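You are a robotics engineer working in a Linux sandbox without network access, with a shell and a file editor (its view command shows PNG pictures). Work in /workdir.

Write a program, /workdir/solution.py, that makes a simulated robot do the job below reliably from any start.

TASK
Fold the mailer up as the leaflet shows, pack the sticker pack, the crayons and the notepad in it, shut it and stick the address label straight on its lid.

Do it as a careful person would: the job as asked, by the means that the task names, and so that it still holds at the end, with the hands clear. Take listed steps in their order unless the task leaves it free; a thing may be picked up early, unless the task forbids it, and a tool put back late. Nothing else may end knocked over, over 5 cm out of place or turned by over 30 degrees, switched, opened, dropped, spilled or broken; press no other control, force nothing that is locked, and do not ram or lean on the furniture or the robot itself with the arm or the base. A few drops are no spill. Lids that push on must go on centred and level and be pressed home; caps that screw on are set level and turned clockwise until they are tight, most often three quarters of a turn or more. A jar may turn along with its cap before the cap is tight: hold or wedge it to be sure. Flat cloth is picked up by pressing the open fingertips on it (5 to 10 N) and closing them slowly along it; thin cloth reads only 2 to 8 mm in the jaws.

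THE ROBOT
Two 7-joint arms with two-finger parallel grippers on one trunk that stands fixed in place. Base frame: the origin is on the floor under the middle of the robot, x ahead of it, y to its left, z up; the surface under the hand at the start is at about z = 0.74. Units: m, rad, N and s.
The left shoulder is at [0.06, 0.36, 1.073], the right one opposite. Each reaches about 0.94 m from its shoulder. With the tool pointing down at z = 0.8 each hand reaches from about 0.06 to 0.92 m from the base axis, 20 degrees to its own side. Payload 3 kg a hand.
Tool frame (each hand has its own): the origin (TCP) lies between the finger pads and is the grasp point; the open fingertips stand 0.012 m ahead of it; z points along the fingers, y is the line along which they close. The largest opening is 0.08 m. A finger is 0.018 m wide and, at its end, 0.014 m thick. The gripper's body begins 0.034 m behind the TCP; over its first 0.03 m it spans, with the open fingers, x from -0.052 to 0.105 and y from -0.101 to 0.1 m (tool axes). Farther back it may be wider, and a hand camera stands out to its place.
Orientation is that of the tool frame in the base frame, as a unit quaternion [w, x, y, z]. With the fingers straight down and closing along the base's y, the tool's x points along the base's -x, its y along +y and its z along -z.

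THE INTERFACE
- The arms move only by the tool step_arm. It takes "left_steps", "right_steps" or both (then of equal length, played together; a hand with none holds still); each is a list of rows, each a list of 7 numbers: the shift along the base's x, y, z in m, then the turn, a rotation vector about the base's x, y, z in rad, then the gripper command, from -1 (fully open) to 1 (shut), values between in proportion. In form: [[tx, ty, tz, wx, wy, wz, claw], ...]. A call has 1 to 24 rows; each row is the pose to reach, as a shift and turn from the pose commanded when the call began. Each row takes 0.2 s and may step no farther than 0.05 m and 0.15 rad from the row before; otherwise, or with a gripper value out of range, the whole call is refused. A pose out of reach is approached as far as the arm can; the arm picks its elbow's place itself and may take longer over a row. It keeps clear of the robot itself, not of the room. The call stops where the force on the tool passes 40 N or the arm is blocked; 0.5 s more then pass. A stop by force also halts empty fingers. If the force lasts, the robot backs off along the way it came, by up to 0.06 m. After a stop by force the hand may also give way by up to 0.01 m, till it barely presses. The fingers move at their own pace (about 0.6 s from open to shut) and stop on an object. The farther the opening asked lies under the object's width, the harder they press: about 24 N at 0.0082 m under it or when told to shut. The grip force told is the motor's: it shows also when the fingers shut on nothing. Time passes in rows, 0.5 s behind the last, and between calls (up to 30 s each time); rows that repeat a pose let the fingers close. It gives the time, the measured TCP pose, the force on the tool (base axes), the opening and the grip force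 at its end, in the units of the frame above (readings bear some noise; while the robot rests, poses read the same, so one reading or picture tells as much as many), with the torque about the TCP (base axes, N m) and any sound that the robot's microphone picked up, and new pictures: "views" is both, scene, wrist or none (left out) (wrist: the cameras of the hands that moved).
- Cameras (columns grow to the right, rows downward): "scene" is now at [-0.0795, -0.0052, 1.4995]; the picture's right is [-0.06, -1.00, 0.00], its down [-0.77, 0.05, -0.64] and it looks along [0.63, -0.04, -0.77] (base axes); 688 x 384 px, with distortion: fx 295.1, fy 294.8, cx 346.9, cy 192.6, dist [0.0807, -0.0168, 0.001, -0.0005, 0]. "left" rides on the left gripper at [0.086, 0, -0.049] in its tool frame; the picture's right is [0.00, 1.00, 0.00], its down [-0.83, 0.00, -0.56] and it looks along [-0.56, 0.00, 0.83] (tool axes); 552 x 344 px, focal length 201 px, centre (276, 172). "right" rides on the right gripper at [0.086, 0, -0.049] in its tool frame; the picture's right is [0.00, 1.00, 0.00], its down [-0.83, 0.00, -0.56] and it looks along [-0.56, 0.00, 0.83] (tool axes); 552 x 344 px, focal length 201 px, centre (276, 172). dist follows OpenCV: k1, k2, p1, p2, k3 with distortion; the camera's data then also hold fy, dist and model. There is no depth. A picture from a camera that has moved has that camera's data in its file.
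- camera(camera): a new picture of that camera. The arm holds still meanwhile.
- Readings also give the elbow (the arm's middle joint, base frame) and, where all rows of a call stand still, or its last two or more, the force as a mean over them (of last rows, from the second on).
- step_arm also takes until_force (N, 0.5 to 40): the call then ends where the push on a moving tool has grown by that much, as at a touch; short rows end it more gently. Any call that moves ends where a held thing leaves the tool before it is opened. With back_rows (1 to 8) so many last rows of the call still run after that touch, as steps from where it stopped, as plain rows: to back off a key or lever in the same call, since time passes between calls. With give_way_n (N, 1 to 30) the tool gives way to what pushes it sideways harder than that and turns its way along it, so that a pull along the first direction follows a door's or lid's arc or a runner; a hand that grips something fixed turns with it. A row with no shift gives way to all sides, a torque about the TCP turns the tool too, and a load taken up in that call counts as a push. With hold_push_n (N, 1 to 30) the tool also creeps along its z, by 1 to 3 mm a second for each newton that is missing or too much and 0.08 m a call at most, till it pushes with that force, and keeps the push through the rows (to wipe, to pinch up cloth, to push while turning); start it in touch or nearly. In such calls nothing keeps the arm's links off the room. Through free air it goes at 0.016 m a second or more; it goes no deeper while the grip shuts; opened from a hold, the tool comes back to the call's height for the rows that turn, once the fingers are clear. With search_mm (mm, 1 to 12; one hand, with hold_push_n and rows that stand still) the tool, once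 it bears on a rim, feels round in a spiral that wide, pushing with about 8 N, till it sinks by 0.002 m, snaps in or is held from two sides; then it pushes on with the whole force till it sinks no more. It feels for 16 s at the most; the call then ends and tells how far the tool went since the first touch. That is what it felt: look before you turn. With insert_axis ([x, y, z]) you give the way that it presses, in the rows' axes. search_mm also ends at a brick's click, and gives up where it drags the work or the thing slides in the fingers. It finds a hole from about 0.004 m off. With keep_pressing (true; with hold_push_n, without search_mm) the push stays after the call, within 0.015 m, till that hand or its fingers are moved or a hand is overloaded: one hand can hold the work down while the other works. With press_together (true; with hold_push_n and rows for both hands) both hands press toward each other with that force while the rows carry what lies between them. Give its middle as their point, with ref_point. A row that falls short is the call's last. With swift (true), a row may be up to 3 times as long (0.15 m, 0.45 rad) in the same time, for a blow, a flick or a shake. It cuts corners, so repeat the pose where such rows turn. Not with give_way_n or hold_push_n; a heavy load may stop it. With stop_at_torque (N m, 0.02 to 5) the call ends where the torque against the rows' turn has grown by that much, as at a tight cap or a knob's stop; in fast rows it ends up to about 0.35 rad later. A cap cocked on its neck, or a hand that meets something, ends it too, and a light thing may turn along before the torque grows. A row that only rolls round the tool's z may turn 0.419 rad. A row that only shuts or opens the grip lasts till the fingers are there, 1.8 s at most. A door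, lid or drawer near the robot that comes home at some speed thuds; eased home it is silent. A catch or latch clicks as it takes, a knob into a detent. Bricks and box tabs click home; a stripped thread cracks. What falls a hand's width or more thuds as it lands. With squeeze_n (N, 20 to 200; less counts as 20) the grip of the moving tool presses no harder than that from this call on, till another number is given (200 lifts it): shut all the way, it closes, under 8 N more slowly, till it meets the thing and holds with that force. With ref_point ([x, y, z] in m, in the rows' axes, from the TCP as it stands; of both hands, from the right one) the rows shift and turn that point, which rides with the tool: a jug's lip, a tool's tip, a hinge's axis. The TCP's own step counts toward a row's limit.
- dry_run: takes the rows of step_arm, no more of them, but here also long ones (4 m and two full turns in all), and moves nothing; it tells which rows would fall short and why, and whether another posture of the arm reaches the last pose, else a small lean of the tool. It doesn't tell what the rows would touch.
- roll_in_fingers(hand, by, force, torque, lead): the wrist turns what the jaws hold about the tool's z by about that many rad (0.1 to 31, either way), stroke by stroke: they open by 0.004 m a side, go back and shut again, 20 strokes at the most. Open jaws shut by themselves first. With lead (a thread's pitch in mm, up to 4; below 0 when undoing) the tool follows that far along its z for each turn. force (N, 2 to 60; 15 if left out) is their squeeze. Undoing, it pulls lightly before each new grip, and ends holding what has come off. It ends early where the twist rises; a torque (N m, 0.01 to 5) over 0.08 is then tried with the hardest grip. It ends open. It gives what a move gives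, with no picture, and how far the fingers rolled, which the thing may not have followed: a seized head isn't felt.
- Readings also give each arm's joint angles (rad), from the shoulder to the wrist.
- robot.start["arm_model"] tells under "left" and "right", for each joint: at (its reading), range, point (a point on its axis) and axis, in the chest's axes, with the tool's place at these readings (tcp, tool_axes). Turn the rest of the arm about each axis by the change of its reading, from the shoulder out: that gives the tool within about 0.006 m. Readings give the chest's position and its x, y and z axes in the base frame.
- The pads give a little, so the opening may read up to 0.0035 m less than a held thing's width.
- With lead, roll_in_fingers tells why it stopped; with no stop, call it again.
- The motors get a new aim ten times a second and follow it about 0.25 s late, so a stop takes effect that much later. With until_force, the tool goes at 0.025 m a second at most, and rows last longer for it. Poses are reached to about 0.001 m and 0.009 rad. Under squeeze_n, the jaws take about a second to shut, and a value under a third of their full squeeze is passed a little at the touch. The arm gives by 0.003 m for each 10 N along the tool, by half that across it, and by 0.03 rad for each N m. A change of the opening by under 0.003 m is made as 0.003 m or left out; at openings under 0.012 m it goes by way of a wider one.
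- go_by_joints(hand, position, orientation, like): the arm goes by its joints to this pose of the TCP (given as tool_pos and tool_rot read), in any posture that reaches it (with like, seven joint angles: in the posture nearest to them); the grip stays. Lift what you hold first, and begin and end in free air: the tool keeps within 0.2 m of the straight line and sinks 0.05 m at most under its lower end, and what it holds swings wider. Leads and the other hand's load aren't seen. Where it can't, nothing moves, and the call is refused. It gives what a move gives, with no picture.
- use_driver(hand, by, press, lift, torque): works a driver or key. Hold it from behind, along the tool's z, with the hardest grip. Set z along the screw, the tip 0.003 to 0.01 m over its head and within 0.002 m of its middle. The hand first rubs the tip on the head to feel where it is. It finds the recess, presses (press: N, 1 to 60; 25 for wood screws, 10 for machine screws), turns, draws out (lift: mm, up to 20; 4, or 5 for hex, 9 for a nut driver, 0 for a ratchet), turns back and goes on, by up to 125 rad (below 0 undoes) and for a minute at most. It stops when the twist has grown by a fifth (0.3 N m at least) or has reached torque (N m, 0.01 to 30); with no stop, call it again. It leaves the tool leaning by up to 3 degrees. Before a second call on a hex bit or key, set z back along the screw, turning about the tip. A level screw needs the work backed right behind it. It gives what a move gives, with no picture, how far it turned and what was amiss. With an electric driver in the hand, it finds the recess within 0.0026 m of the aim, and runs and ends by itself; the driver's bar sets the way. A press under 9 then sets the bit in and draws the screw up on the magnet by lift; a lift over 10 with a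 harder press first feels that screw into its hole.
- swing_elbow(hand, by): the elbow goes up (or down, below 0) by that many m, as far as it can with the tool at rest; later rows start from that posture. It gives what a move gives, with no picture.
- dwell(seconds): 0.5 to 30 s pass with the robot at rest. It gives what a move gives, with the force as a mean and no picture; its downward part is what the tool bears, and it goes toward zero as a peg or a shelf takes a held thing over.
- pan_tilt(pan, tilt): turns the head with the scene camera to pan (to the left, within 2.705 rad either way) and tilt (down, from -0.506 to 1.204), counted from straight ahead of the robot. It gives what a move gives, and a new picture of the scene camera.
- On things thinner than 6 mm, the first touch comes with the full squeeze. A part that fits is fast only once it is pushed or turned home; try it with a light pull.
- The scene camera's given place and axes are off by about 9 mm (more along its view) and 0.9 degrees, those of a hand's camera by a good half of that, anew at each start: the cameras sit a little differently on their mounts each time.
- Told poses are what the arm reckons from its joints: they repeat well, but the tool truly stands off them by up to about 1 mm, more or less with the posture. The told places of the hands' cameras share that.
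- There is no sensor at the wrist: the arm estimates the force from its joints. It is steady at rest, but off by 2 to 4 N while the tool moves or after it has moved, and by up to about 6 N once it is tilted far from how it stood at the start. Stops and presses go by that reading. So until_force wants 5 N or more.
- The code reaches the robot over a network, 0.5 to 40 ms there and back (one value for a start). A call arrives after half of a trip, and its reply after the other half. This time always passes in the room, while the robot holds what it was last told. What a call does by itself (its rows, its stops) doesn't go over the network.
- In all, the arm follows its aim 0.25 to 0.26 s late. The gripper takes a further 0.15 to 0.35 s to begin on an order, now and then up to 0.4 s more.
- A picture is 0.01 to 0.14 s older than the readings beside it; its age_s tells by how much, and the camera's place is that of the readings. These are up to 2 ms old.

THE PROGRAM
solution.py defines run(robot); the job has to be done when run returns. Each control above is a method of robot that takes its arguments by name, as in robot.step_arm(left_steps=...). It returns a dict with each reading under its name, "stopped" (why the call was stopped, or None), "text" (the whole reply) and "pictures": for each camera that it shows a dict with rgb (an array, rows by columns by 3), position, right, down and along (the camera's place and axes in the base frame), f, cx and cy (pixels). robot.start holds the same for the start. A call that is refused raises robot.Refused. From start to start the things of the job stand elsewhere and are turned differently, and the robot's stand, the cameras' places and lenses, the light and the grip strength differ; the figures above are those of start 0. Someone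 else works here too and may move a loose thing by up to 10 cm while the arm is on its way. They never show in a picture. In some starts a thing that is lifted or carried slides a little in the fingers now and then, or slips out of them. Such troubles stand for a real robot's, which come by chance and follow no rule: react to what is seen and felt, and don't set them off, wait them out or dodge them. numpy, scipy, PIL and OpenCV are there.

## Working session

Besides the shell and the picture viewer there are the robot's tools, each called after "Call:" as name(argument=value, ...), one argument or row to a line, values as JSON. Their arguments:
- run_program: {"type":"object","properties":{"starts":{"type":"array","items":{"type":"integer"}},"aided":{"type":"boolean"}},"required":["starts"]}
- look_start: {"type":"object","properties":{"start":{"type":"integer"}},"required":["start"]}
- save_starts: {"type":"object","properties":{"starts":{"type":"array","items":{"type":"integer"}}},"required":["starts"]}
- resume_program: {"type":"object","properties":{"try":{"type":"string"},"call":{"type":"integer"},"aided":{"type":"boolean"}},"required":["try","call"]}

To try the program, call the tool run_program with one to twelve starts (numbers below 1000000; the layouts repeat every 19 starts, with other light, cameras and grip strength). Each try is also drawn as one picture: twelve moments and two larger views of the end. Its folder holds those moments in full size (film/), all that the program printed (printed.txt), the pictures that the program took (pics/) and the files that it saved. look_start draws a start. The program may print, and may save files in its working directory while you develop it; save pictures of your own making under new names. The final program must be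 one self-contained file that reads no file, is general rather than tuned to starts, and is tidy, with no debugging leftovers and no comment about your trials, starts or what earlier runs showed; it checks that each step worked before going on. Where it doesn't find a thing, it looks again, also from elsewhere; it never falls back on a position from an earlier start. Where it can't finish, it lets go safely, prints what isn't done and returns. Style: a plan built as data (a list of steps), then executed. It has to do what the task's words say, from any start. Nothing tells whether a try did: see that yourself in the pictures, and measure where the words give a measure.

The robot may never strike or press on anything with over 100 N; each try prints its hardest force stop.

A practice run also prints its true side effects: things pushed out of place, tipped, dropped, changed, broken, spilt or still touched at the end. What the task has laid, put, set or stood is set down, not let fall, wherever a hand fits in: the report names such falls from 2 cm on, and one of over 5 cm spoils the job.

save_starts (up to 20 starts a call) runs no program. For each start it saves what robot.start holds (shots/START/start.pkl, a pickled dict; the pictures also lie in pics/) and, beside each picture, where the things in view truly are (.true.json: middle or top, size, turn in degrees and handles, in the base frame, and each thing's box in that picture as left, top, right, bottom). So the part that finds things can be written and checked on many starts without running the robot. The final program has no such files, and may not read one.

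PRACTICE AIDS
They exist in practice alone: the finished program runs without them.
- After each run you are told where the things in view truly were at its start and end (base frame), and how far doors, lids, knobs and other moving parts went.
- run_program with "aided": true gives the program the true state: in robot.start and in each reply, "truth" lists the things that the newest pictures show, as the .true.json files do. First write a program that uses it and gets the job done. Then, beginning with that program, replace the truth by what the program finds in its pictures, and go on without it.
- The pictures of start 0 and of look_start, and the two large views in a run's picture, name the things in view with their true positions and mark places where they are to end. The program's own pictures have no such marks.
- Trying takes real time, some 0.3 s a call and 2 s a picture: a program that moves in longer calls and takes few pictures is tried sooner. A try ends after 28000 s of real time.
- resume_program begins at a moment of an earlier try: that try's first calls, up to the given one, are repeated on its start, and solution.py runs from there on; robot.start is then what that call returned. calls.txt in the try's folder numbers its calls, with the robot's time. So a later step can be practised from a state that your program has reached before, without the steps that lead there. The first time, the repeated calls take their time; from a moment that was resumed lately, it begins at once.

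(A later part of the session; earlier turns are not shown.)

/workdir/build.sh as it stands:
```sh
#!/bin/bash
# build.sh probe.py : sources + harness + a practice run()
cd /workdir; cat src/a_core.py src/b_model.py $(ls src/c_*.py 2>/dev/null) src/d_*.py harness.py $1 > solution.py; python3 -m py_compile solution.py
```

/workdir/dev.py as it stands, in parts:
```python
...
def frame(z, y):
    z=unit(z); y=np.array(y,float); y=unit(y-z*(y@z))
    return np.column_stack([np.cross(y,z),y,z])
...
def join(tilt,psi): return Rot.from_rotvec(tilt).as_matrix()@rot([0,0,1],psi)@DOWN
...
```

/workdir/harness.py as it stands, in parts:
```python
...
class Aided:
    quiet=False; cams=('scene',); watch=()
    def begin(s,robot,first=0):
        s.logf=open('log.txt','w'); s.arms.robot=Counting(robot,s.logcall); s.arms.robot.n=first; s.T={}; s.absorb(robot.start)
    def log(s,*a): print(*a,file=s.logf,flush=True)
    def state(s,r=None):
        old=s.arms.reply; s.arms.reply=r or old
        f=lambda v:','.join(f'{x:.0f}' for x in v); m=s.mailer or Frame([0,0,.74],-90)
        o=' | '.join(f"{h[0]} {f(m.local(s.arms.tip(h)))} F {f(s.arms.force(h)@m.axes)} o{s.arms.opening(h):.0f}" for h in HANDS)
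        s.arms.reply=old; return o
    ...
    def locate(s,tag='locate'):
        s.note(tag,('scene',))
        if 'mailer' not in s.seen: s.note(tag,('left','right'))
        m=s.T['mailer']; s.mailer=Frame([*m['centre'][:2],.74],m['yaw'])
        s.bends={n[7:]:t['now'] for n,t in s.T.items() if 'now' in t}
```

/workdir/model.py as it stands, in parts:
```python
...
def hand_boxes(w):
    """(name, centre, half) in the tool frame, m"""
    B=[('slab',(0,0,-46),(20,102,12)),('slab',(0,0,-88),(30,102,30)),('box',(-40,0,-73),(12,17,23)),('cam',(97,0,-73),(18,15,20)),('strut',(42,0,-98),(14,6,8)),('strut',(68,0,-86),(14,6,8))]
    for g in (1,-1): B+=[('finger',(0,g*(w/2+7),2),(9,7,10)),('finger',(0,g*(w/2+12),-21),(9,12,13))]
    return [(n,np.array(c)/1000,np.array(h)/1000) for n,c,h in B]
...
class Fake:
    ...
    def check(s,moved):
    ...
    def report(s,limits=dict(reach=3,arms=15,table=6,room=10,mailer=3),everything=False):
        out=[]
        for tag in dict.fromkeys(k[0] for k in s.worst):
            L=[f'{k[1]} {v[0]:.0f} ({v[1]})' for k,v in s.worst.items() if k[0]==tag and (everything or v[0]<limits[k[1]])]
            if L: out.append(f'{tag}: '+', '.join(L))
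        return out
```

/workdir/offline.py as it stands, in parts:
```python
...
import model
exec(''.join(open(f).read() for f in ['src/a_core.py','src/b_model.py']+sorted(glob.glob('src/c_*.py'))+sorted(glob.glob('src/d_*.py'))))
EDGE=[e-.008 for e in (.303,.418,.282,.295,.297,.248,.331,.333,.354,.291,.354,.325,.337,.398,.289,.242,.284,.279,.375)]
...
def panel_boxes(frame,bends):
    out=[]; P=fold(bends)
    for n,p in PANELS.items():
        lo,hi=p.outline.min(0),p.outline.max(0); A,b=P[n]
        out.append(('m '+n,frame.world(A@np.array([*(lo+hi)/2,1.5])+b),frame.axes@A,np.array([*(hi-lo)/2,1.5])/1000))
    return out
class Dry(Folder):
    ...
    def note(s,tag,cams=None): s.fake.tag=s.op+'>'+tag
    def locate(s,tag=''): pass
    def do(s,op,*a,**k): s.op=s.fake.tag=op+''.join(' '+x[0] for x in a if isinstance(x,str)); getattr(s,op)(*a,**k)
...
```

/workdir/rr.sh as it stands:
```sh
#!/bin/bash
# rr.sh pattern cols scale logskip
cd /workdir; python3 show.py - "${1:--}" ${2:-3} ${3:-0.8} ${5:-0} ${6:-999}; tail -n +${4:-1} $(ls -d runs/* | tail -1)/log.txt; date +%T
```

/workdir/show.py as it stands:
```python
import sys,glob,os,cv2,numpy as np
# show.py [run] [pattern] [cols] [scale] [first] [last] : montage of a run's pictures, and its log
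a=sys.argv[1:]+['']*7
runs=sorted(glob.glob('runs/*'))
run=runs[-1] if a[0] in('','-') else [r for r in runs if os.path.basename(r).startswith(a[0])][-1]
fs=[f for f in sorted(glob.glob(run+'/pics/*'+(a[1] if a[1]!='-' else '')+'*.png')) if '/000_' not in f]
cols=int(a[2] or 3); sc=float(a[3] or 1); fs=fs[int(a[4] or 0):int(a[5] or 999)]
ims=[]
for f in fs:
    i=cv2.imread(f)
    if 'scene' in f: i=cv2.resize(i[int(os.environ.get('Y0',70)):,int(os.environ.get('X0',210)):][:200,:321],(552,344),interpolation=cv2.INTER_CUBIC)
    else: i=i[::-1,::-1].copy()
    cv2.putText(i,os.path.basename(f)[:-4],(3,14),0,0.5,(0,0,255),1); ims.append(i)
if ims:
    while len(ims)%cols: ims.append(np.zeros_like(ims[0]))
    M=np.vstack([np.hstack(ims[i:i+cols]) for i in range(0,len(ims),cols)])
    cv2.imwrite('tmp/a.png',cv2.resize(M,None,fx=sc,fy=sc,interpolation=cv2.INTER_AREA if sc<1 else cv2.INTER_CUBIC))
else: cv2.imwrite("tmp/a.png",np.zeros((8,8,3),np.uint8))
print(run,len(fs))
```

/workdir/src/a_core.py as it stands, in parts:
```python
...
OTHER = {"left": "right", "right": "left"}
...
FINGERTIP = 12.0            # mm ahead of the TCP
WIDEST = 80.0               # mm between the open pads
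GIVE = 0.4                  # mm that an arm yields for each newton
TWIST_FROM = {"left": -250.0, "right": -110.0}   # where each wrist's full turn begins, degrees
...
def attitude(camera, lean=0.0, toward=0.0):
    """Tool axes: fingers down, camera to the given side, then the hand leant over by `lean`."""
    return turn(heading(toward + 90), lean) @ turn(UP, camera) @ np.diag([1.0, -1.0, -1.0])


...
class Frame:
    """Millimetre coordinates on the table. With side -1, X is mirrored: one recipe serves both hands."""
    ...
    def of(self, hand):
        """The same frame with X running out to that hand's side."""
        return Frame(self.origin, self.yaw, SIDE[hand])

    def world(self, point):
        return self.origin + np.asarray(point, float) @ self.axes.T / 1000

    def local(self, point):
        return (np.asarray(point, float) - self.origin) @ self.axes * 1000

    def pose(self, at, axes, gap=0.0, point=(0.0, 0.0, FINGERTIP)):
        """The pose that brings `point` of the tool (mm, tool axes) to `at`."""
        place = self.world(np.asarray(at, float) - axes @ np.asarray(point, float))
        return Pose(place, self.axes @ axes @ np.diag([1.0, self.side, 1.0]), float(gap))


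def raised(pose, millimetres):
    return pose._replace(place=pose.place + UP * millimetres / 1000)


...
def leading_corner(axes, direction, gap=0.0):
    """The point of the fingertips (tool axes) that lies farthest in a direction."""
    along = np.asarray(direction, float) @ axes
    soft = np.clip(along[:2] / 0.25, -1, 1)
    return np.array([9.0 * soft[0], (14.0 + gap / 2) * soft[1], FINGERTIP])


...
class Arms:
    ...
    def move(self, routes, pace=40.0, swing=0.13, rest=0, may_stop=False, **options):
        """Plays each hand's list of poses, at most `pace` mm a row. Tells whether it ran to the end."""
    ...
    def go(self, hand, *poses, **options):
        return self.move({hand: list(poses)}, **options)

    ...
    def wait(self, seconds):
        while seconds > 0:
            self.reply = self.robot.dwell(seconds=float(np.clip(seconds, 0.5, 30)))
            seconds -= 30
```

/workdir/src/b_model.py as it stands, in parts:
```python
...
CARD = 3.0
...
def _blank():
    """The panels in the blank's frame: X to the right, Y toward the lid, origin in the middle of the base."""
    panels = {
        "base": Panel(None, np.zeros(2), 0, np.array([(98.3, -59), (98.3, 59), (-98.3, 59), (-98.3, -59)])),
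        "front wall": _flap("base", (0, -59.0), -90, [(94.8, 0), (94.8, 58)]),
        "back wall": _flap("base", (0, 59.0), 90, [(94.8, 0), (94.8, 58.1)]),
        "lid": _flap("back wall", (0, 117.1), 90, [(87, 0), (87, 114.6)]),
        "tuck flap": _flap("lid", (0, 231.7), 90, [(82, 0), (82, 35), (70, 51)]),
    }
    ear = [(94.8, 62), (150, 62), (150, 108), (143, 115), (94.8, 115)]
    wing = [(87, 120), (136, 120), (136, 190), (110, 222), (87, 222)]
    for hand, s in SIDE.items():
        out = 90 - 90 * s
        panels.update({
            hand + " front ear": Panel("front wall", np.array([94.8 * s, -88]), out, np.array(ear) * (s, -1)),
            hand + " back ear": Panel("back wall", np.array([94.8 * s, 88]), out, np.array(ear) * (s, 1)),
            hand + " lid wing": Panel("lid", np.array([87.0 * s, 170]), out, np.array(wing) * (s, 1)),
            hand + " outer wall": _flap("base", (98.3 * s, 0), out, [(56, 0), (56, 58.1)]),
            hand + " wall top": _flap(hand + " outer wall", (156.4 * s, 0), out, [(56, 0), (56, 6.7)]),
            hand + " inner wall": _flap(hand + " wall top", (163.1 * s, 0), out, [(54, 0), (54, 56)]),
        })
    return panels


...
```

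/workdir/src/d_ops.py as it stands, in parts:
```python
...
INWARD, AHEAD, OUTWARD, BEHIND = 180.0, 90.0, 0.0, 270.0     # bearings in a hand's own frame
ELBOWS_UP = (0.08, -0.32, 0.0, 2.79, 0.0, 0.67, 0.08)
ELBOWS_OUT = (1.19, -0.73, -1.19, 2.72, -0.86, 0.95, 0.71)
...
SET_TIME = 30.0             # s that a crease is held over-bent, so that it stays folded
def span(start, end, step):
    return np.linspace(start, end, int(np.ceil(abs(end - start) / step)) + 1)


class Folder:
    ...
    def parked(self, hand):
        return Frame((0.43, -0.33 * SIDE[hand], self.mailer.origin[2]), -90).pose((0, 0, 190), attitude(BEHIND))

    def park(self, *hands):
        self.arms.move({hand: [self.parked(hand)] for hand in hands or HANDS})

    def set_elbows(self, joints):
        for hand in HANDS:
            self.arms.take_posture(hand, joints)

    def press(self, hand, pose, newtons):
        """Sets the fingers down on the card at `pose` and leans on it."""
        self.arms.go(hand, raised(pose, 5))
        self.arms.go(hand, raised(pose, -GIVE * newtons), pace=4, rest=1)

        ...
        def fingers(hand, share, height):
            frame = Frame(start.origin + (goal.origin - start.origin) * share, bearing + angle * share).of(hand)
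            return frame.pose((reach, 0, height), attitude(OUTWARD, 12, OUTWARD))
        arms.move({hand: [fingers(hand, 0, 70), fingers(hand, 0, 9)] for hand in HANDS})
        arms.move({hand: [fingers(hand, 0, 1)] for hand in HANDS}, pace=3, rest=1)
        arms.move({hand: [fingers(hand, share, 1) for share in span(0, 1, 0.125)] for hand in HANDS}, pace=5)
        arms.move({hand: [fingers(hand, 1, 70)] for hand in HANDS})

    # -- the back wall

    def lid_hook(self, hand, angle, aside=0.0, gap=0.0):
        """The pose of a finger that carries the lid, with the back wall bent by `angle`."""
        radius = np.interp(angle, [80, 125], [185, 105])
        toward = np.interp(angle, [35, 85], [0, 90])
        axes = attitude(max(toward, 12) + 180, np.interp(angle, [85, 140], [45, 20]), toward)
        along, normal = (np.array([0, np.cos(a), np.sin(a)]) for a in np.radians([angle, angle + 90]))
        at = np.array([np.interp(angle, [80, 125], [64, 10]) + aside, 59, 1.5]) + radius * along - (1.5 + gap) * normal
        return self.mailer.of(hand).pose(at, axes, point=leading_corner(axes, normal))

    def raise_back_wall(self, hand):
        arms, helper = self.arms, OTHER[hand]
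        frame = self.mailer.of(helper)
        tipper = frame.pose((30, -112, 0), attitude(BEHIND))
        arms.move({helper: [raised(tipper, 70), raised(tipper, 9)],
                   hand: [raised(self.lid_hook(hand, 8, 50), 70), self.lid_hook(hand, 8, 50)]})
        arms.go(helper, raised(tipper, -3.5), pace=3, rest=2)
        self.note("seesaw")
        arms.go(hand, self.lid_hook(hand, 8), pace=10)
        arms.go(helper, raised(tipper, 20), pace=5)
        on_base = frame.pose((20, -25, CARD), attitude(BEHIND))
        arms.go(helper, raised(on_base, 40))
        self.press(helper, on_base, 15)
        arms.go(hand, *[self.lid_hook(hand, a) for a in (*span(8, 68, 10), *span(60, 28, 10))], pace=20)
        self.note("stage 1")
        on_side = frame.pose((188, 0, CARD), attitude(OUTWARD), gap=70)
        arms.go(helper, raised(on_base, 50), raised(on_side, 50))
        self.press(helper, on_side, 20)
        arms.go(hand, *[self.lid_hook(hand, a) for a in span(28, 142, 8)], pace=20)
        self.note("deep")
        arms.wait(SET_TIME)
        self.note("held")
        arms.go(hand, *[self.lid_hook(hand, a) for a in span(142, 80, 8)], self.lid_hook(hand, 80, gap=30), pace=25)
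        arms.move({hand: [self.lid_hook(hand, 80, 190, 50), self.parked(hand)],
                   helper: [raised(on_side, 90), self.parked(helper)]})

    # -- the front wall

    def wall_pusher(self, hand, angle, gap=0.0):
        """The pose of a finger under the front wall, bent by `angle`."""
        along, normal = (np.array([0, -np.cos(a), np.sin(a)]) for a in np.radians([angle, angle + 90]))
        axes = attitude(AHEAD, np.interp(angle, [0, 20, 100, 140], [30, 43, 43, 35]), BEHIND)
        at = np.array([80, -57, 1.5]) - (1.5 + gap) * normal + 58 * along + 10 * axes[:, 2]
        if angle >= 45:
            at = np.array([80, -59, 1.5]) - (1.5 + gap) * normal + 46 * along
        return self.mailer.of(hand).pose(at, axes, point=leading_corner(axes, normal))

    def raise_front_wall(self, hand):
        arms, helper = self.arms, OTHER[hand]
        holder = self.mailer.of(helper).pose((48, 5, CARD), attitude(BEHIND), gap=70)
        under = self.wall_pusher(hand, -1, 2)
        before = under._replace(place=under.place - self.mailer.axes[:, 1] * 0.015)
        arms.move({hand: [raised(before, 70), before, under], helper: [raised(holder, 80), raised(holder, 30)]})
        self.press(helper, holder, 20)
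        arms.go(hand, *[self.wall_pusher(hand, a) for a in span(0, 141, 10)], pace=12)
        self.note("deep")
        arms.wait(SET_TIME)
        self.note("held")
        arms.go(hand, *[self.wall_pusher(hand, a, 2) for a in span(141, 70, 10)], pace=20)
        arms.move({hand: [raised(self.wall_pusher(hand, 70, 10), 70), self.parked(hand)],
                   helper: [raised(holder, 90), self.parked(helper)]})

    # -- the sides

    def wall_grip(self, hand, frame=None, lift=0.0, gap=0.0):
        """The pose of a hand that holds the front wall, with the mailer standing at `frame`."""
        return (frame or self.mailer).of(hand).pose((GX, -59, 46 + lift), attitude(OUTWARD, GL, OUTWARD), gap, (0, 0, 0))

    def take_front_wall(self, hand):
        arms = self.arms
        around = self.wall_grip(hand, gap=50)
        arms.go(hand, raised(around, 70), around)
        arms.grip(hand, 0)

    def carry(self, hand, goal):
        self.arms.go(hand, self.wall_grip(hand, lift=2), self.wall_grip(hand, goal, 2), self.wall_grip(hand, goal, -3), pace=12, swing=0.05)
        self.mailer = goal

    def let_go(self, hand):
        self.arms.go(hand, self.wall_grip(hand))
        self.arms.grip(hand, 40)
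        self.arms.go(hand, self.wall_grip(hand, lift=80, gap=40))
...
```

View /workdir/tmp/b.png

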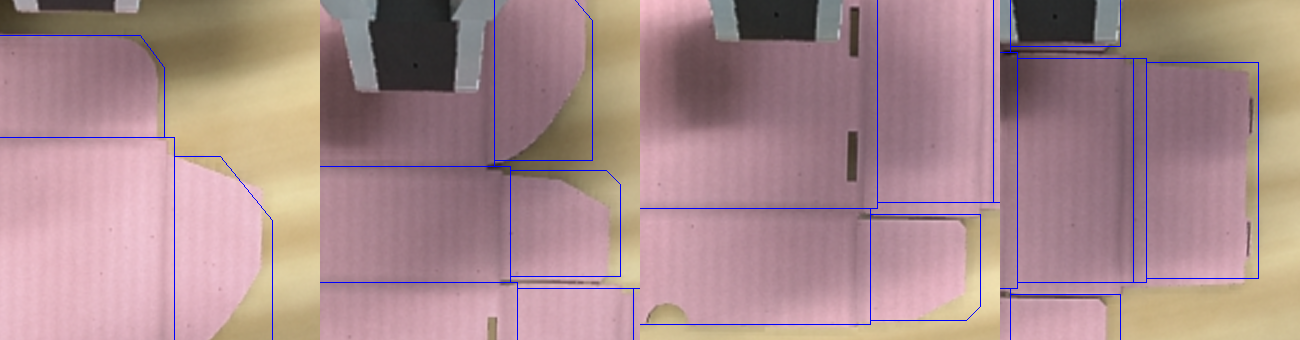

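View /workdir/runs/027_start0/film.png

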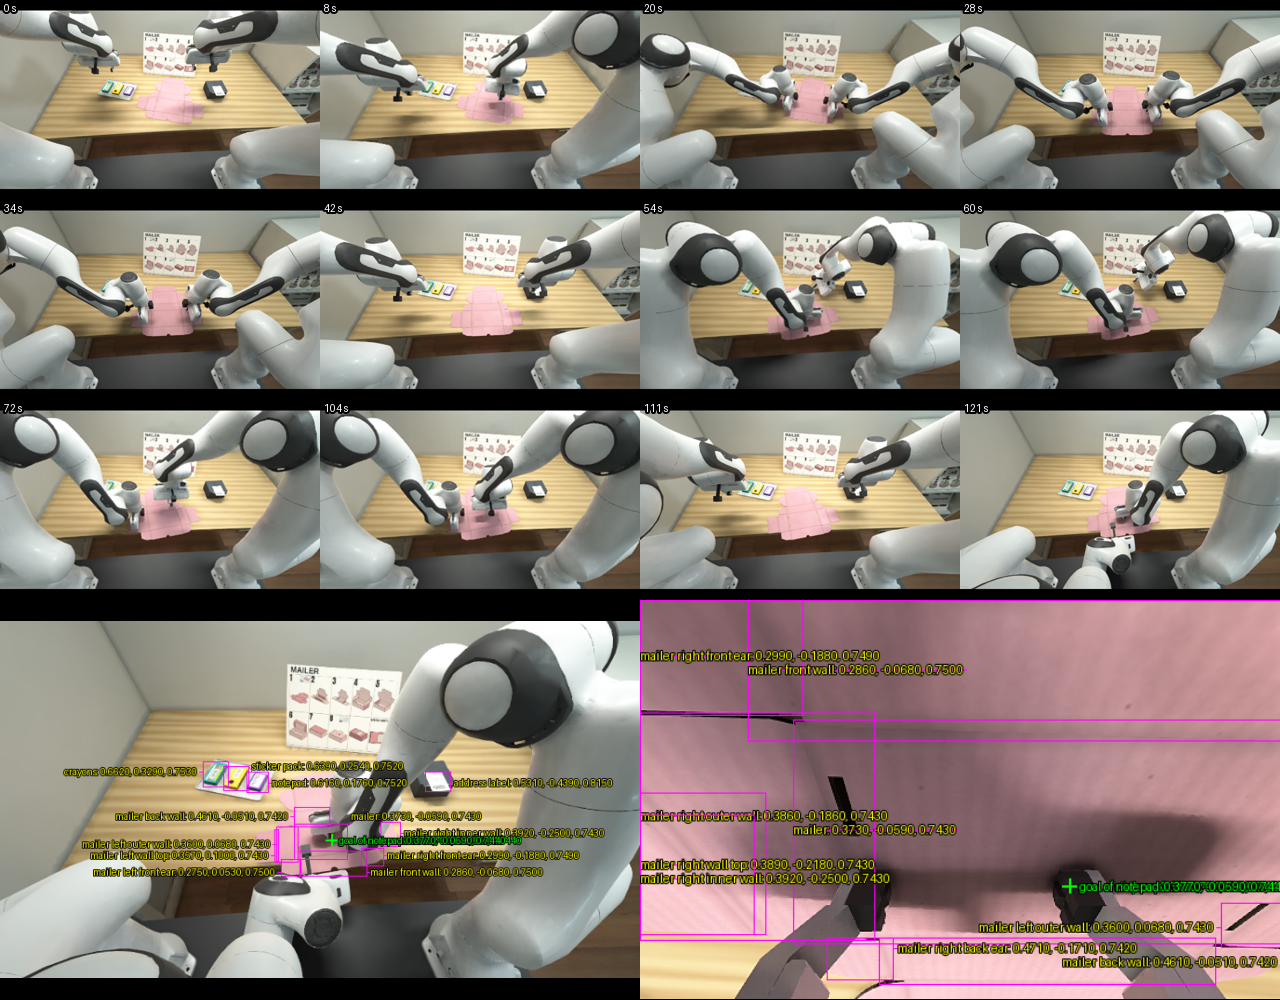

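```bash
cd /workdir && python3 - <<'EOF'
s=open('src/d_ops.py').read()
a=s.index("        radius = np.interp(angle, [80, 125], [185, 105])"); b=s.index("        return self.mailer.of(hand).pose(at, axes, point=leading_corner(axes, normal))",a)
s=s[:a]+'''        radius = np.interp(angle, [30, 60, 105, 135], [131, 142, 142, 105])
        toward = np.interp(angle, [35, 68], [0, 90])
        axes = attitude(max(toward, 10) + 180, np.interp(angle, [95, 140], [45, 20]), toward)
        along, normal = (np.array([0, np.cos(a), np.sin(a)]) for a in np.radians([angle, angle + 90]))
        at = np.array([np.interp(angle, [68, 100], [118, 20]) + aside, 59, 1.5]) + radius * along - (1.5 + gap) * normal
'''+s[b:]
a=s.index("        arms.move({helper: [raised(tipper, 70)"); b=s.index("    # -- the front wall")
s=s[:a]+'''        arms.move({helper: [raised(tipper, 70), raised(tipper, 9)],
                   hand: [raised(self.lid_hook(hand, 11, 36), 70), self.lid_hook(hand, 11, 36)]})
        arms.go(helper, raised(tipper, -3.5), pace=3, rest=2)
        self.note("seesaw")
        arms.go(hand, self.lid_hook(hand, 11), pace=10)
        arms.go(helper, raised(tipper, 20), pace=5)
        on_base = frame.pose((20, -25, CARD), attitude(BEHIND))
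        arms.go(helper, raised(on_base, 40))
        self.note("hooked")
        self.press(helper, on_base, 15)
        arms.go(hand, *[self.lid_hook(hand, a) for a in (*span(11, 74, 8), *span(66, 30, 8))], pace=20)
        self.note("stage 1")
        on_side = frame.pose((188, 0, CARD), attitude(OUTWARD), gap=70)
        arms.go(helper, raised(on_base, 50), raised(on_side, 50))
        self.press(helper, on_side, 18)
        arms.go(hand, *[self.lid_hook(hand, a) for a in span(30, 142, 8)], pace=20)
        self.note("deep")
        arms.wait(SET_TIME)
        self.note("held")
        arms.go(hand, *[self.lid_hook(hand, a) for a in span(142, 76, 8)], self.lid_hook(hand, 70, 10, 5), pace=25)
        arms.move({hand: [self.lid_hook(hand, 70, 110, 5), self.parked(hand)],
                   helper: [raised(on_side, 90), self.parked(helper)]})

'''+s[b:]
s=s.replace("np.array([80, -57, 1.5])","np.array([84, -57, 1.5])").replace("np.array([80, -59, 1.5])","np.array([84, -59, 1.5])")
s=s.replace("pose((48, 5, CARD), attitude(BEHIND), gap=70)","pose((66, 5, CARD), attitude(BEHIND), gap=44)").replace("self.press(helper, holder, 20)","self.press(helper, holder, 15)")
open('src/d_ops.py','w').write(s)
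s=open('src/b_model.py').read()
s=s.replace("ear = [(94.8, 62), (150, 62), (150, 108), (143, 115), (94.8, 115)]","ear = [(94.8, 62), (147, 62), (150, 65), (150, 99), (126, 112), (94.8, 115)]")
s=s.replace("wing = [(87, 120), (136, 120), (136, 190), (110, 222), (87, 222)]","wing = [(87, 118), (100, 124), (115, 139), (128, 157), (136, 172), (136, 207), (87, 230)]")
open('src/b_model.py','w').write(s)
s=open('offline.py').read()
s=s.replace('''        lo,hi=p.outline.min(0),p.outline.max(0); A,b=P[n]
        out.append(('m '+n,frame.world(A@np.array([*(lo+hi)/2,1.5])+b),frame.axes@A,np.array([*(hi-lo)/2,1.5])/1000))''','''        A,b=P[n]; L=[(p.outline.min(0),p.outline.max(0))]; g=np.sign(p.pivot[0])
        if 'wing' in n: L=[((87,165),(136,210)),((87,143),(122,218)),((87,125),(104,226))]
        if 'ear' in n: e=np.sign(p.pivot[1]); L=[((95,62*e),(150,102*e)),((95,62*e),(130,114*e))]
        for lo,hi in L:
            lo,hi=(np.array(v,float)*(g if len(L)>1 else 1,1) for v in (lo,hi))
            out.append(('m '+n,frame.world(A@np.array([*(lo+hi)/2,1.5])+b),frame.axes@A,np.array([*abs(hi-lo)/2,1.5])/1000))''')
open('offline.py','w').write(s)
s=open('model.py').read()
s=s.replace("('cam',(97,0,-73),(18,15,20))","('cam',(97,0,-73),(20,21,22))").replace("(20,102,12)","(20,104,12)").replace("(30,102,30)","(30,104,30)")
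open('model.py','w').write(s)
EOF
cat > tmp/o2.py <<'EOF'
exec(open('/workdir/offline.py').read())
j=Dry(0); j.do('park'); j.set_elbows(ELBOWS_UP); j.mailer=Frame([.375,-.08,.74],-90); j.bends={'back wall':30}
j.arms.go('left',j.lid_hook('left',11))
for a in (11,20,35,43,52,60,68,76,85,95,105,115,125,140):
    j.fake.tag='x'; j.arms.go('left',j.lid_hook('left',a)); j.fake.tag=str(a); j.bends={'back wall':a+(4 if a<50 else -2),'lid':4}; j.fake.check(['left'])
print([r for r in j.fake.report(dict(reach=0,arms=20,table=6,room=10,mailer=12)) if r[0]!='x'])
EOF
python3 tmp/o2.py
cat > tmp/o1.py <<'EOF'
exec(open('/workdir/offline.py').read())
from multiprocessing import Pool
def one(s):
    j=Dry(s); j.do('park'); y=np.clip(j.mailer.origin[1],-.10,0); j.set_elbows(ELBOWS_UP)
    j.mailer=Frame([j.edge+.117-np.clip(j.edge-.21,.022,.035),y,.74],-90)
    j.hide=('lid','tuck flap','back wall','left lid wing','right lid wing','left back ear','right back ear')
    j.do('raise_back_wall','left'); j.bends['back wall']=82; j.hide=('front wall','left front ear','right front ear')
    j.set_elbows(ELBOWS_UP)
    j.do('raise_front_wall','left'); j.bends['front wall']=82
    return s,j.fake.report(dict(reach=0,arms=20,table=6,room=10,mailer=3)),j.fake.t
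with Pool(2) as p:
    for s,r,t in p.imap(one,[int(a) for a in sys.argv[1:]]): print(s,round(t),' ; '.join(r))
EOF
python3 tmp/o1.py 0 5 15 16 2 1 | sed 's/raise_back_wall/BW/g; s/raise_front_wall/FW/g'
```

```text
['park: mailer 9 (l slab/m left lid wing)', '60: room 3 (l j7/leaflet)', '68: mailer 10 (l slab/m tuck flap)', '85: mailer 12 (l cam/m tuck flap)']
0 133 BW l: room 8 (l box/tray) ; BW l>hooked: room 2 (l j7/leaflet) ; BW l>stage 1: room 1 (l j7/leaflet) ; FW l: arms 11 (slab/slab) ; FW l>held: arms 13 (slab/slab)
5 134 BW l: room -3 (l finger/tray) ; BW l>seesaw: room 3 (l box/tray) ; BW l>hooked: room -3 (l j7/leaflet) ; BW l>stage 1: arms -39 (slab/cap), room -4 (l j7/leaflet) ; BW l>held: arms -39 (slab/cap), room 6 (l j7/leaflet) ; FW l: arms 11 (slab/slab), room 6 (l finger/stand), mailer -1 (r slab/m tuck flap) ; FW l>held: arms 13 (slab/slab), mailer -1 (r slab/m tuck flap)
15 134 BW l: room 3 (l box/tray) ; BW l>seesaw: room 6 (l box/tray) ; BW l>hooked: room -9 (l j7/leaflet) ; BW l>stage 1: arms -39 (slab/cap), room -10 (l j7/leaflet) ; BW l>held: arms -39 (slab/cap), room 0 (l j7/leaflet) ; FW l: arms 11 (slab/slab), room 6 (l finger/stand), mailer -1 (r slab/m tuck flap) ; FW l>held: arms 13 (slab/slab), mailer -1 (r slab/m tuck flap)
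16 134 BW l: room 9 (l slab/tray) ; BW l>hooked: room 2 (l j7/leaflet) ; BW l>stage 1: room 1 (l j7/leaflet) ; FW l: arms 11 (slab/slab) ; FW l>held: arms 13 (slab/slab)
2 134 BW l>hooked: room 2 (l j7/leaflet) ; BW l>stage 1: room 1 (l j7/leaflet) ; FW l: arms 11 (slab/slab) ; FW l>held: arms 13 (slab/slab)
1 134 BW l>hooked: room 2 (l j7/leaflet) ; BW l>stage 1: room 1 (l j7/leaflet) ; FW l: arms 11 (slab/slab) ; FW l>held: arms 13 (slab/slab)
```

```bash
cd /workdir && sed -n 27,31p runs/027_start0/calls.txt | cut -c1-100; sed -i 's/toward = np.interp(angle, \[35, 68\], \[0, 90\])/toward = np.interp(angle, [45, 74], [0, 90])/; s/np.interp(angle, \[68, 100\], \[118, 20\])/np.interp(angle, [72, 102], [118, 20])/' src/d_ops.py
cat > tmp/p.py <<'EOF'
class J(Aided,Folder): pass
def run(robot):
    j=J(robot); j.begin(robot,28); a=j.arms; j.quiet=True
    j.locate('BACK')
    j.raise_back_wall('left'); j.set_elbows(ELBOWS_UP); j.locate('FRONT')
    j.raise_front_wall('left'); j.set_elbows(ELBOWS_OUT); j.locate('SIDES')
EOF
./build.sh tmp/p.py
```

```text
27 39.7 s go_by_joints
28 42.3 s go_by_joints
29 42.3 s camera
30 45.9 s step_arm
31 47.9 s step_arm
```

Call:
resume_program(
  try="027_start0",
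  call=28,
  aided=true,
)

```text
start 0: the program ran to its end; ended at 175 s after 40 calls; force stops 0; side effects: none; picture: runs/028_start0/film.png
truly, at the start (base frame, m): mailer middle [0.471, -0.109, 0.741], turned -103.0 degrees; sticker pack middle [0.639, 0.254, 0.752], turned -17.0 degrees; mailer inside top [0.475, -0.11, 0.743], turned -103.0 degrees; crayons middle [0.662, 0.329, 0.753], turned -15.0 degrees; notepad middle [0.616, 0.176, 0.752], turned -18.0 degrees; address label middle [0.531, -0.439, 0.815], turned -89.0 degrees; order tray middle [0.64, 0.255, 0.745], turned -17.0 degrees; mailer left inner wall middle [0.516, 0.078, 0.741], turned to 0.0 degrees (shut 90.0, open 0.0); mailer right wall top middle [0.434, -0.264, 0.741], turned to 0.0 degrees (shut 90.0, open 0.0); mailer right outer wall middle [0.441, -0.233, 0.741], turned to -0.0 degrees (shut 90.0, open 0.0); mailer right back ear middle [0.527, -0.247, 0.741], turned to 0.0 degrees (shut 90.0, open 0.0); mailer right inner wall middle [0.426, -0.295, 0.741], turned to 0.0 degrees (shut 90.0, open 0.0); mailer left wall top middle [0.508, 0.047, 0.741], turned to 0.0 degrees (shut 90.0, open 0.0); mailer right front ear middle [0.358, -0.206, 0.741], turned to -0.0 degrees (shut 90.0, open 0.0); mailer right lid wing middle [0.616, -0.255, 0.741], turned to 0.0 degrees (shut 90.0, open 0.0); label feeder middle [0.572, -0.438, 0.777], turned -89.0 degrees
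truly, at the end (base frame, m): mailer middle [0.386, -0.083, 0.741], turned -98.0 degrees; sticker pack middle [0.639, 0.254, 0.752], turned -17.0 degrees; mailer inside top [0.39, -0.084, 0.743], turned -98.0 degrees; crayons middle [0.662, 0.329, 0.753], turned -15.0 degrees; notepad middle [0.616, 0.176, 0.752], turned -18.0 degrees; address label middle [0.531, -0.439, 0.815], turned -89.0 degrees; mailer right inner wall middle [0.36, -0.273, 0.742], turned to 0.8 degrees (shut 90.0, open 0.0); mailer right wall top middle [0.364, -0.242, 0.742], turned to -0.8 degrees (shut 90.0, open 0.0); mailer right back ear middle [0.455, -0.215, 0.742], turned to 0.3 degrees (shut 90.0, open 0.0); mailer right outer wall middle [0.369, -0.21, 0.742], turned to 0.1 degrees (shut 90.0, open 0.0); label feeder middle [0.572, -0.438, 0.777], turned -89.0 degrees; mailer right front ear middle [0.303, -0.194, 0.768], turned to 1.2 degrees (shut 90.0, open 0.0); mailer right lid wing middle [0.545, -0.215, 0.742], turned to 0.1 degrees (shut 90.0, open 0.0); order tray middle [0.64, 0.255, 0.745], turned -17.0 degrees; mailer left inner wall middle [0.413, 0.106, 0.742], turned to -0.0 degrees (shut 90.0, open 0.0); mailer back wall middle [0.474, -0.096, 0.742], turned to 0.0 degrees (shut 90.0, open 0.0)
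truly, parts that move: mailer left inner wall turns from 90 (shut) to 0 (open) degrees: 0 at the start, 0 to 0 on the way, -0 at the end; mailer right wall top turns from 90 (shut) to 0 (open) degrees: 0 at the start, -0.9 to 0.5 on the way, -0.8 at the end; mailer right outer wall turns from 90 (shut) to 0 (open) degrees: -0 at the start, -0 to 0.2 on the way, 0.1 at the end; mailer right back ear turns from 90 (shut) to 0 (open) degrees: 0 at the start, 0 to 0.3 on the way, 0.3 at the end; mailer right inner wall turns from 90 (shut) to 0 (open) degrees: 0 at the start, 0 to 1 on the way, 0.8 at the end; mailer left wall top turns from 90 (shut) to 0 (open) degrees: 0 at the start, 0 to 0.4 on the way, 0.3 at the end; mailer right front ear turns from 90 (shut) to 0 (open) degrees: -0 at the start, -0 to 1.8 on the way, 1.2 at the end; mailer right lid wing turns from 90 (shut) to 0 (open) degrees: 0 at the start, 0 to 0.1 on the way, 0.1 at the end
```

```bash
cd /workdir && ./rr.sh scene 5 0.5 | cut -c1-200
```

```text
runs/028_start0 10
  #29 BACK:  | l -330,430,190 F -1,-1,-0 o0 | r 330,430,190 F 1,1,-1 o0
  #32 seesaw: [mailer [ 0 -5 29] yaw 0 tilt 17] FW=-4 | l -160,193,19 F 1,1,-1 o0 | r 30,-112,-2 F 3,1,6 o0
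  #36 hooked: [mailer [ 4 -2 13] yaw -1 tilt 6] LLW=2 RFE=2 | l -124,193,19 F 0,-0,-1 o0 | r 20,-25,43 F 0,-0,1 o0
  #41 stage 1: [mailer [ 4 -2  1] yaw -2 tilt 0] LLW=10 | l -123,189,61 F 1,-0,-1 o0 | r 20,-24,4 F 5,-1,22 o0
  #47 deep: [mailer [ 5 -2  2] yaw -2 tilt 0] | l -19,-13,65 F 1,-1,-0 o0 | r 188,0,3 F 2,-1,36 o70
  #49 held: [mailer [ 5 -2  2] yaw -2 tilt 0] | l -19,-14,64 F 1,-2,-0 o0 | r 188,0,3 F 2,-1,34 o70
  #54 FRONT: [mailer [ 4 -2  2] yaw -2 tilt 0] | l -410,52,190 F 0,-1,-1 o0 | r 251,52,190 F -0,1,0 o0
  #60 deep: [mailer [-1 11  1] yaw -6 tilt 0] FW=122 | l -83,-28,32 F 0,-5,1 o0 | r 64,8,4 F -1,2,17 o45
  #62 held: [mailer [-1 11  1] yaw -6 tilt 0] FW=122 | l -83,-27,32 F -1,-3,1 o0 | r 64,8,4 F -1,2,17 o45
  #68 SIDES: [mailer [-1 10  1] yaw -6 tilt 0] | l -415,40,190 F -1,-0,-0 o0 | r 244,63,190 F 1,1,0 o0
11:33:15
```

```bash
cd /workdir && python3 - <<'EOF'
s=open('src/d_ops.py').read()
a=s.index("    # -- the back wall"); b=s.index("    # -- the sides")
s=s[:a]+'''    # -- the back wall

    def lid_hook(self, hand, angle, aside=0.0, gap=0.0):
        """The pose of a finger that carries the lid, with the back wall bent by `angle`."""
        radius = np.interp(angle, [85, 130], [189, 105])
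        toward = np.interp(angle, [62, 95], [0, 90])
        axes = attitude(max(toward, 8) + 180, np.interp(angle, [95, 140], [40, 20]), toward)
        along, normal = (np.array([0, np.cos(a), np.sin(a)]) for a in np.radians([angle, angle + 90]))
        at = np.array([np.interp(angle, [10, 40, 85, 115], [68, 62, 62, -10]) + aside, 59, 1.5])
        at += radius * along - (1.5 + gap) * normal
        return self.mailer.of(hand).pose(at, axes, point=leading_corner(axes, normal))

    def hold_side_down(self, hand):
        holder = self.mailer.of(hand).pose((188, 0, CARD), attitude(OUTWARD), gap=70)
        self.arms.go(hand, raised(holder, 110))
        self.press(hand, holder, 16)

    def start_back_wall(self, hand):
        arms, helper = self.arms, OTHER[hand]
        frame = self.mailer.of(helper)
        tipper = frame.pose((20, -113, 0), attitude(BEHIND))
        beside = self.lid_hook(hand, 10, 24)
        arms.move({helper: [raised(tipper, 70), raised(tipper, 9)], hand: [raised(beside, 60), beside]})
        arms.go(helper, raised(tipper, -3.0), pace=3, rest=2)
        self.note("seesaw")
        arms.go(hand, self.lid_hook(hand, 10), pace=8)
        arms.go(helper, raised(tipper, 20), pace=5)
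        on_base = frame.pose((20, -25, CARD), attitude(BEHIND))
        arms.go(helper, raised(on_base, 40))
        self.note("hooked")
        self.press(helper, on_base, 14)
        arms.go(hand, *[self.lid_hook(hand, a) for a in span(10, 54, 8)], pace=20, rest=2)
        self.note("stage 1")
        arms.go(hand, *[self.lid_hook(hand, a) for a in span(54, 21, 8)], self.lid_hook(hand, 21, 40), pace=20)
        arms.move({hand: [raised(self.lid_hook(hand, 21, 40), 90), self.parked(hand)],
                   helper: [raised(on_base, 90), self.parked(helper)]})

    def raise_back_wall(self, hand):
        arms, rest = self.arms, self.bends["back wall"]
        beside = self.lid_hook(hand, rest, 36, 14)
        arms.go(hand, raised(beside, 60), beside)
        arms.go(hand, self.lid_hook(hand, rest, 4, 14), pace=10)
        arms.go(hand, *[self.lid_hook(hand, a) for a in span(rest, 143, 8)], pace=20)
        self.note("deep")
        arms.wait(SET_TIME)
        self.note("held")
        arms.go(hand, *[self.lid_hook(hand, a) for a in span(143, 72, 8)], pace=25)
        arms.go(hand, self.lid_hook(hand, 72, 110), self.parked(hand))

    # -- the front wall

    def wall_pusher(self, hand, angle, gap=0.0):
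        """The pose of a finger under the front wall, bent by `angle`."""
        along, normal = (np.array([0, -np.cos(a), np.sin(a)]) for a in np.radians([angle, angle + 90]))
        axes = attitude(AHEAD, np.interp(angle, [0, 20], [30, 43]), BEHIND)
        at = np.array([35, -58, 1.5]) - (1.5 + gap) * normal
        at += 58 * along + 10 * axes[:, 2] if angle < 45 else 46 * along
        return self.mailer.of(hand).pose(at, axes, point=leading_corner(axes, normal))

    def raise_front_wall(self, hand):
        arms, helper = self.arms, OTHER[hand]
        holder = self.mailer.of(helper).pose((25, 15, CARD), attitude(BEHIND, 42, AHEAD), point=(-9, 0, FINGERTIP))
        under = self.wall_pusher(hand, -1, 2)
        before = under._replace(place=under.place - self.mailer.axes[:, 1] * 0.012)
        arms.move({hand: [raised(before, 70), before, under], helper: [raised(holder, 100), raised(holder, 30)]})
        self.press(helper, holder, 24)
        arms.go(hand, *[self.wall_pusher(hand, a) for a in span(0, 143, 10)], pace=12)
        self.note("deep")
        arms.wait(SET_TIME)
        self.note("held")
        arms.go(hand, *[self.wall_pusher(hand, a, 2) for a in span(143, 70, 10)], pace=20)
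        arms.move({hand: [raised(self.wall_pusher(hand, 70, 10), 70), self.parked(hand)],
                   helper: [raised(holder, 120), self.parked(helper)]})

'''+s[b:]
open('src/d_ops.py','w').write(s)
s=open('src/a_core.py').read()
s=s.replace("GIVE = 0.4 ","GIVE = 0.3 ")
open('src/a_core.py','w').write(s)
s=open('harness.py').read()
s=s.replace("quiet=False; cams=('scene',)","quiet=False; cams=('scene','left','right')")
s=s.replace('''        s.note(tag,('scene',))
        if 'mailer' not in s.seen: s.note(tag,('left','right'))''','''        s.note(tag)''')
open('harness.py','w').write(s)
EOF
cat > tmp/p.py <<'EOF'
class J(Aided,Folder): pass
def run(robot):
    j=J(robot); j.begin(robot,28); a=j.arms; j.quiet=True
    j.locate('BACK')
    j.start_back_wall('left'); j.set_elbows(ELBOWS_UP); j.locate('FRONT')
    j.raise_front_wall('left'); j.set_elbows(ELBOWS_UP); j.locate('BACK2')
    j.hold_side_down('right'); j.raise_back_wall('left')
    a.go('right',raised(a.aim['right'],110)); j.park(); j.set_elbows(ELBOWS_OUT); j.locate('EARS')
EOF
./build.sh tmp/p.py
```

```text
(no output)
```

Call:
resume_program(
  try="027_start0",
  call=28,
  aided=true,
)

```text
start 0: the program crashed; ended at 129 s after 51 calls; force stops 1, the hardest at 40 N; side effects: mailer right inner is still touched; picture: runs/029_start0/film.png
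truly, at the start (base frame, m): mailer middle [0.471, -0.109, 0.741], turned -103.0 degrees; sticker pack middle [0.639, 0.254, 0.752], turned -17.0 degrees; mailer inside top [0.475, -0.11, 0.743], turned -103.0 degrees; crayons middle [0.662, 0.329, 0.753], turned -15.0 degrees; notepad middle [0.616, 0.176, 0.752], turned -18.0 degrees; address label middle [0.531, -0.439, 0.815], turned -89.0 degrees; order tray middle [0.64, 0.255, 0.745], turned -17.0 degrees; mailer left inner wall middle [0.516, 0.078, 0.741], turned to 0.0 degrees (shut 90.0, open 0.0); mailer right wall top middle [0.434, -0.264, 0.741], turned to 0.0 degrees (shut 90.0, open 0.0); mailer right outer wall middle [0.441, -0.233, 0.741], turned to -0.0 degrees (shut 90.0, open 0.0); mailer right back ear middle [0.527, -0.247, 0.741], turned to 0.0 degrees (shut 90.0, open 0.0); mailer right inner wall middle [0.426, -0.295, 0.741], turned to 0.0 degrees (shut 90.0, open 0.0); mailer left wall top middle [0.508, 0.047, 0.741], turned to 0.0 degrees (shut 90.0, open 0.0); mailer right front ear middle [0.358, -0.206, 0.741], turned to -0.0 degrees (shut 90.0, open 0.0); mailer right lid wing middle [0.616, -0.255, 0.741], turned to 0.0 degrees (shut 90.0, open 0.0); label feeder middle [0.572, -0.438, 0.777], turned -89.0 degrees
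truly, at the end (base frame, m): mailer middle [0.382, -0.082, 0.742], turned -95.0 degrees; sticker pack middle [0.639, 0.254, 0.752], turned -17.0 degrees; mailer inside top [0.386, -0.083, 0.743], turned -95.0 degrees; crayons middle [0.662, 0.329, 0.753], turned -15.0 degrees; notepad middle [0.616, 0.176, 0.752], turned -18.0 degrees; address label middle [0.531, -0.439, 0.815], turned -89.0 degrees; mailer right inner wall middle [0.364, -0.273, 0.741], turned to 0.2 degrees (shut 90.0, open 0.0); mailer right wall top middle [0.367, -0.241, 0.742], turned to -0.2 degrees (shut 90.0, open 0.0); mailer right outer wall middle [0.37, -0.209, 0.742], turned to 0.0 degrees (shut 90.0, open 0.0); mailer left lid wing middle [0.567, 0.009, 0.742], turned to 0.9 degrees (shut 90.0, open 0.0); mailer right front ear middle [0.307, -0.197, 0.769], turned to -1.2 degrees (shut 90.0, open 0.0); mailer right back ear middle [0.457, -0.211, 0.742], turned to 0.0 degrees (shut 90.0, open 0.0); mailer tuck flap middle [0.638, -0.106, 0.742], turned to 0.1 degrees (shut 90.0, open 0.0); mailer lid middle [0.555, -0.099, 0.742], turned to -0.0 degrees (shut 90.0, open 0.0); mailer left back ear middle [0.479, 0.03, 0.742], turned to 0.0 degrees (shut 90.0, open 0.0); mailer right lid wing middle [0.546, -0.207, 0.742], turned to 0.0 degrees (shut 90.0, open 0.0)
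truly, parts that move: mailer left inner wall turns from 90 (shut) to 0 (open) degrees: 0 at the start, 0 to 0 on the way, -0 at the end; mailer right wall top turns from 90 (shut) to 0 (open) degrees: 0 at the start, -0.2 to 0.5 on the way, -0.2 at the end; mailer right outer wall turns from 90 (shut) to 0 (open) degrees: -0 at the start, -0 to 0.1 on the way, 0 at the end; mailer right back ear turns from 90 (shut) to 0 (open) degrees: 0 at the start, 0 to 0 on the way, 0 at the end; mailer right inner wall turns from 90 (shut) to 0 (open) degrees: 0 at the start, 0 to 0.2 on the way, 0.2 at the end; mailer left wall top turns from 90 (shut) to 0 (open) degrees: 0 at the start, 0 to 0.4 on the way, 0.3 at the end; mailer right front ear turns from 90 (shut) to 0 (open) degrees: -0 at the start, -3.1 to 0.1 on the way, -1.2 at the end; mailer right lid wing turns from 90 (shut) to 0 (open) degrees: 0 at the start, 0 to 0 on the way, 0 at the end
Traceback (most recent call last):
  File "solution.py", line 496, in run
    j.hold_side_down('right'); j.raise_back_wall('left')
                               ~~~~~~~~~~~~~~~~~^^^^^^^^
  File "solution.py", line 335, in raise_back_wall
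    arms.go(hand, raised(beside, 60), beside)
    ~~~~~~~^^^^^^^^^^^^^^^^^^^^^^^^^^^^^^^^^^
  File "solution.py", line 168, in go
    return self.move({hand: list(poses)}, **options)
           ~~~~~~~~~^^^^^^^^^^^^^^^^^^^^^^^^^^^^^^^^
  File "solution.py", line 159, in move
    raise Trouble("a move was stopped: " + self.reply["stopped"])
<run_path>.Trouble: a move was stopped: stopped in row 14 (left hand): the force on the tool passed its limit at 40 N (the readings are from after the stop); the commanded pose is now the measured one
```

```bash
cd /workdir && ./rr.sh scene 5 0.5 | cut -c1-200
```

```text
runs/029_start0 8
  #31 BACK:  | l -330,430,190 F -1,-1,-0 o0 | r 330,430,190 F 1,1,-1 o0
  #36 seesaw: [mailer [ 0 -3 21] yaw 0 tilt 11] FW=-5 BW=-2 | l -98,251,27 F 0,-0,-1 o0 | r 20,-113,-1 F 3,-1,6 o0
  #42 hooked: [mailer [ 2 -2 12] yaw -1 tilt 7] LLW=-2 | l -74,251,27 F 1,-1,-2 o0 | r 20,-25,43 F -0,-2,-2 o0
  #48 stage 1: [mailer [ 3 -1  1] yaw -3 tilt 0] | l -67,187,149 F -0,2,-2 o0 | r 20,-24,4 F 4,1,15 o0
  #55 FRONT: [mailer [ 3 -1  2] yaw -3 tilt 0] | l -410,52,190 F -0,-2,-0 o0 | r 249,52,190 F 1,-1,0 o0
  #63 deep: [mailer [-1  5  1] yaw -2 tilt 0] FW=136 RFE=-2 LFE=-2 | l -35,-23,34 F -1,-6,3 o0 | r 24,12,9 F 1,2,19 o0
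  #67 held: [mailer [-1  5  1] yaw -2 tilt 0] FW=136 LFE=-3 RFE=-3 | l -35,-22,34 F -0,-4,3 o0 | r 24,12,9 F 0,2,18 o0
  #75 BACK2: [mailer [-1  5  2] yaw -2 tilt 0] | l -415,31,190 F -1,-2,0 o0 | r 244,65,190 F 0,1,1 o0
79 t=129 l -111,245,6 F 0,-0,3 o0 | r 188,0,4 F 1,0,-0 o70 stopped in row 14 (left hand): the force on the tool passed its limit  
11:37:54
```

```bash
cd /workdir && python3 - <<'EOF'
s=open('src/d_ops.py').read()
a=s.index("    def lid_hook("); b=s.index("    def hold_side_down")
s=s[:a]+'''    def lid_shelf(self, hand, angle, aside=0.0):
        """The pose of an open hand whose lower finger carries the tuck flap, with the back wall bent by `angle`."""
        along = np.array([0, np.cos(np.radians(angle)), np.sin(np.radians(angle))])
        at = np.array([56 + aside, 59, -16]) + 203 * along
        return self.mailer.of(hand).pose(at, attitude(BEHIND, 54, OUTWARD), WIDEST, (0, -WIDEST / 2, FINGERTIP))

    def lid_pusher(self, hand, angle, aside=0.0, gap=0.0):
        """The pose of a finger behind the lid, with the back wall bent by `angle`."""
        radius = np.interp(angle, [90, 135], [200, 125])
        axes = attitude(BEHIND, np.interp(angle, [90, 135], [42, 20]), np.interp(angle, [80, 125], [0, 90]))
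        along, normal = (np.array([0, np.cos(a), np.sin(a)]) for a in np.radians([angle, angle + 90]))
        at = np.array([np.interp(angle, [80, 115], [58, 0]) + aside, 59, 1.5]) + radius * along - (1.5 + gap) * normal
        return self.mailer.of(hand).pose(at, axes, point=leading_corner(axes, normal))

'''+s[b:]
a=s.index("        beside = self.lid_hook(hand, 10, 24)"); b=s.index("    # -- the front wall")
s=s[:a]+'''        beside = self.lid_shelf(hand, 14, 85)
        arms.move({helper: [raised(tipper, 70), raised(tipper, 9)], hand: [raised(beside, 70), beside]})
        arms.go(helper, raised(tipper, -3.0), pace=3, rest=2)
        self.note("seesaw")
        arms.go(hand, self.lid_shelf(hand, 14), pace=12)
        arms.go(helper, raised(tipper, 20), pace=5)
        on_base = frame.pose((20, -25, CARD), attitude(BEHIND))
        arms.go(helper, raised(on_base, 40))
        self.note("hooked")
        self.press(helper, on_base, 15)
        arms.go(hand, *[self.lid_shelf(hand, a) for a in span(14, 60, 8)], pace=20, rest=2)
        self.note("stage 1")
        arms.go(hand, *[self.lid_shelf(hand, a) for a in span(60, 21, 8)], self.lid_shelf(hand, 21, 90), pace=20)
        arms.move({hand: [raised(self.lid_shelf(hand, 21, 90), 90), self.parked(hand)],
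                   helper: [raised(on_base, 90), self.parked(helper)]})

    def raise_back_wall(self, hand):
        arms, rest = self.arms, self.bends["back wall"]
        beside = self.lid_pusher(hand, rest, 60, 24)
        arms.go(hand, raised(beside, 70), beside)
        arms.go(hand, self.lid_pusher(hand, rest, 0, 24), pace=12)
        arms.go(hand, *[self.lid_pusher(hand, a) for a in span(rest, 143, 8)], pace=20)
        self.note("deep")
        arms.wait(SET_TIME)
        self.note("held")
        arms.go(hand, *[self.lid_pusher(hand, a) for a in span(143, 72, 8)], pace=25)
        arms.go(hand, self.lid_pusher(hand, 72, 120), self.parked(hand))

'''+s[b:]
open('src/d_ops.py','w').write(s)
EOF
cat > tmp/o2.py <<'EOF'
exec(open('/workdir/offline.py').read())
j=Dry(0); j.do('park'); j.set_elbows(ELBOWS_UP); j.mailer=Frame([.375,-.08,.74],-90); j.bends={'back wall':30}
print(j.lid_shelf('left',14), j.mailer.local(j.lid_shelf('left',14).place))
for f,A in ((j.lid_shelf,(14,21,35,48,60)),(j.lid_pusher,(27,35,43,52,60,68,76,85,95,105,115,125,143))):
  j.fake.tag='x'; j.arms.go('left',f('left',A[0]))
  for a in A:
    j.fake.tag='x'; j.arms.go('left',f('left',a)); j.fake.tag=f.__name__+str(a); j.bends={'back wall':a+(0 if f==j.lid_shelf else 4 if a<60 else -2),'lid':3}; j.fake.check(['left'])
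print([r for r in j.fake.report(dict(reach=3,arms=20,table=10,room=20,mailer=12)) if r[0]!='x'])
EOF
python3 tmp/o2.py
```

```text
Pose(place=array([ 0.63097003, -0.03780321,  0.81252425]), axes=array([[-1.00000000e+00, -3.27318275e-16,  2.29175863e-16],
       [-3.77800023e-16,  5.87785252e-01, -8.09016994e-01],
       [ 1.30099855e-16, -8.09016994e-01, -5.87785252e-01]]), gap=80.0) [-42.19679384 255.97003243  72.52424761]
['lid_shelf14: table 8 (l slab), mailer 7 (l slab/m tuck flap)', 'lid_shelf21: mailer 7 (l slab/m tuck flap)', 'lid_shelf35: mailer 6 (l slab/m tuck flap)', 'lid_shelf48: mailer 5 (l slab/m tuck flap)', 'lid_shelf60: mailer 6 (l slab/m tuck flap)', 'lid_pusher27: mailer 6 (l slab/m tuck flap)', 'lid_pusher35: mailer 4 (l slab/m tuck flap)', 'lid_pusher43: mailer 6 (l slab/m tuck flap)', 'lid_pusher52: mailer 6 (l slab/m tuck flap)', 'lid_pusher85: mailer 9 (l slab/m tuck flap)', 'lid_pusher95: mailer 5 (l slab/m tuck flap)']
```

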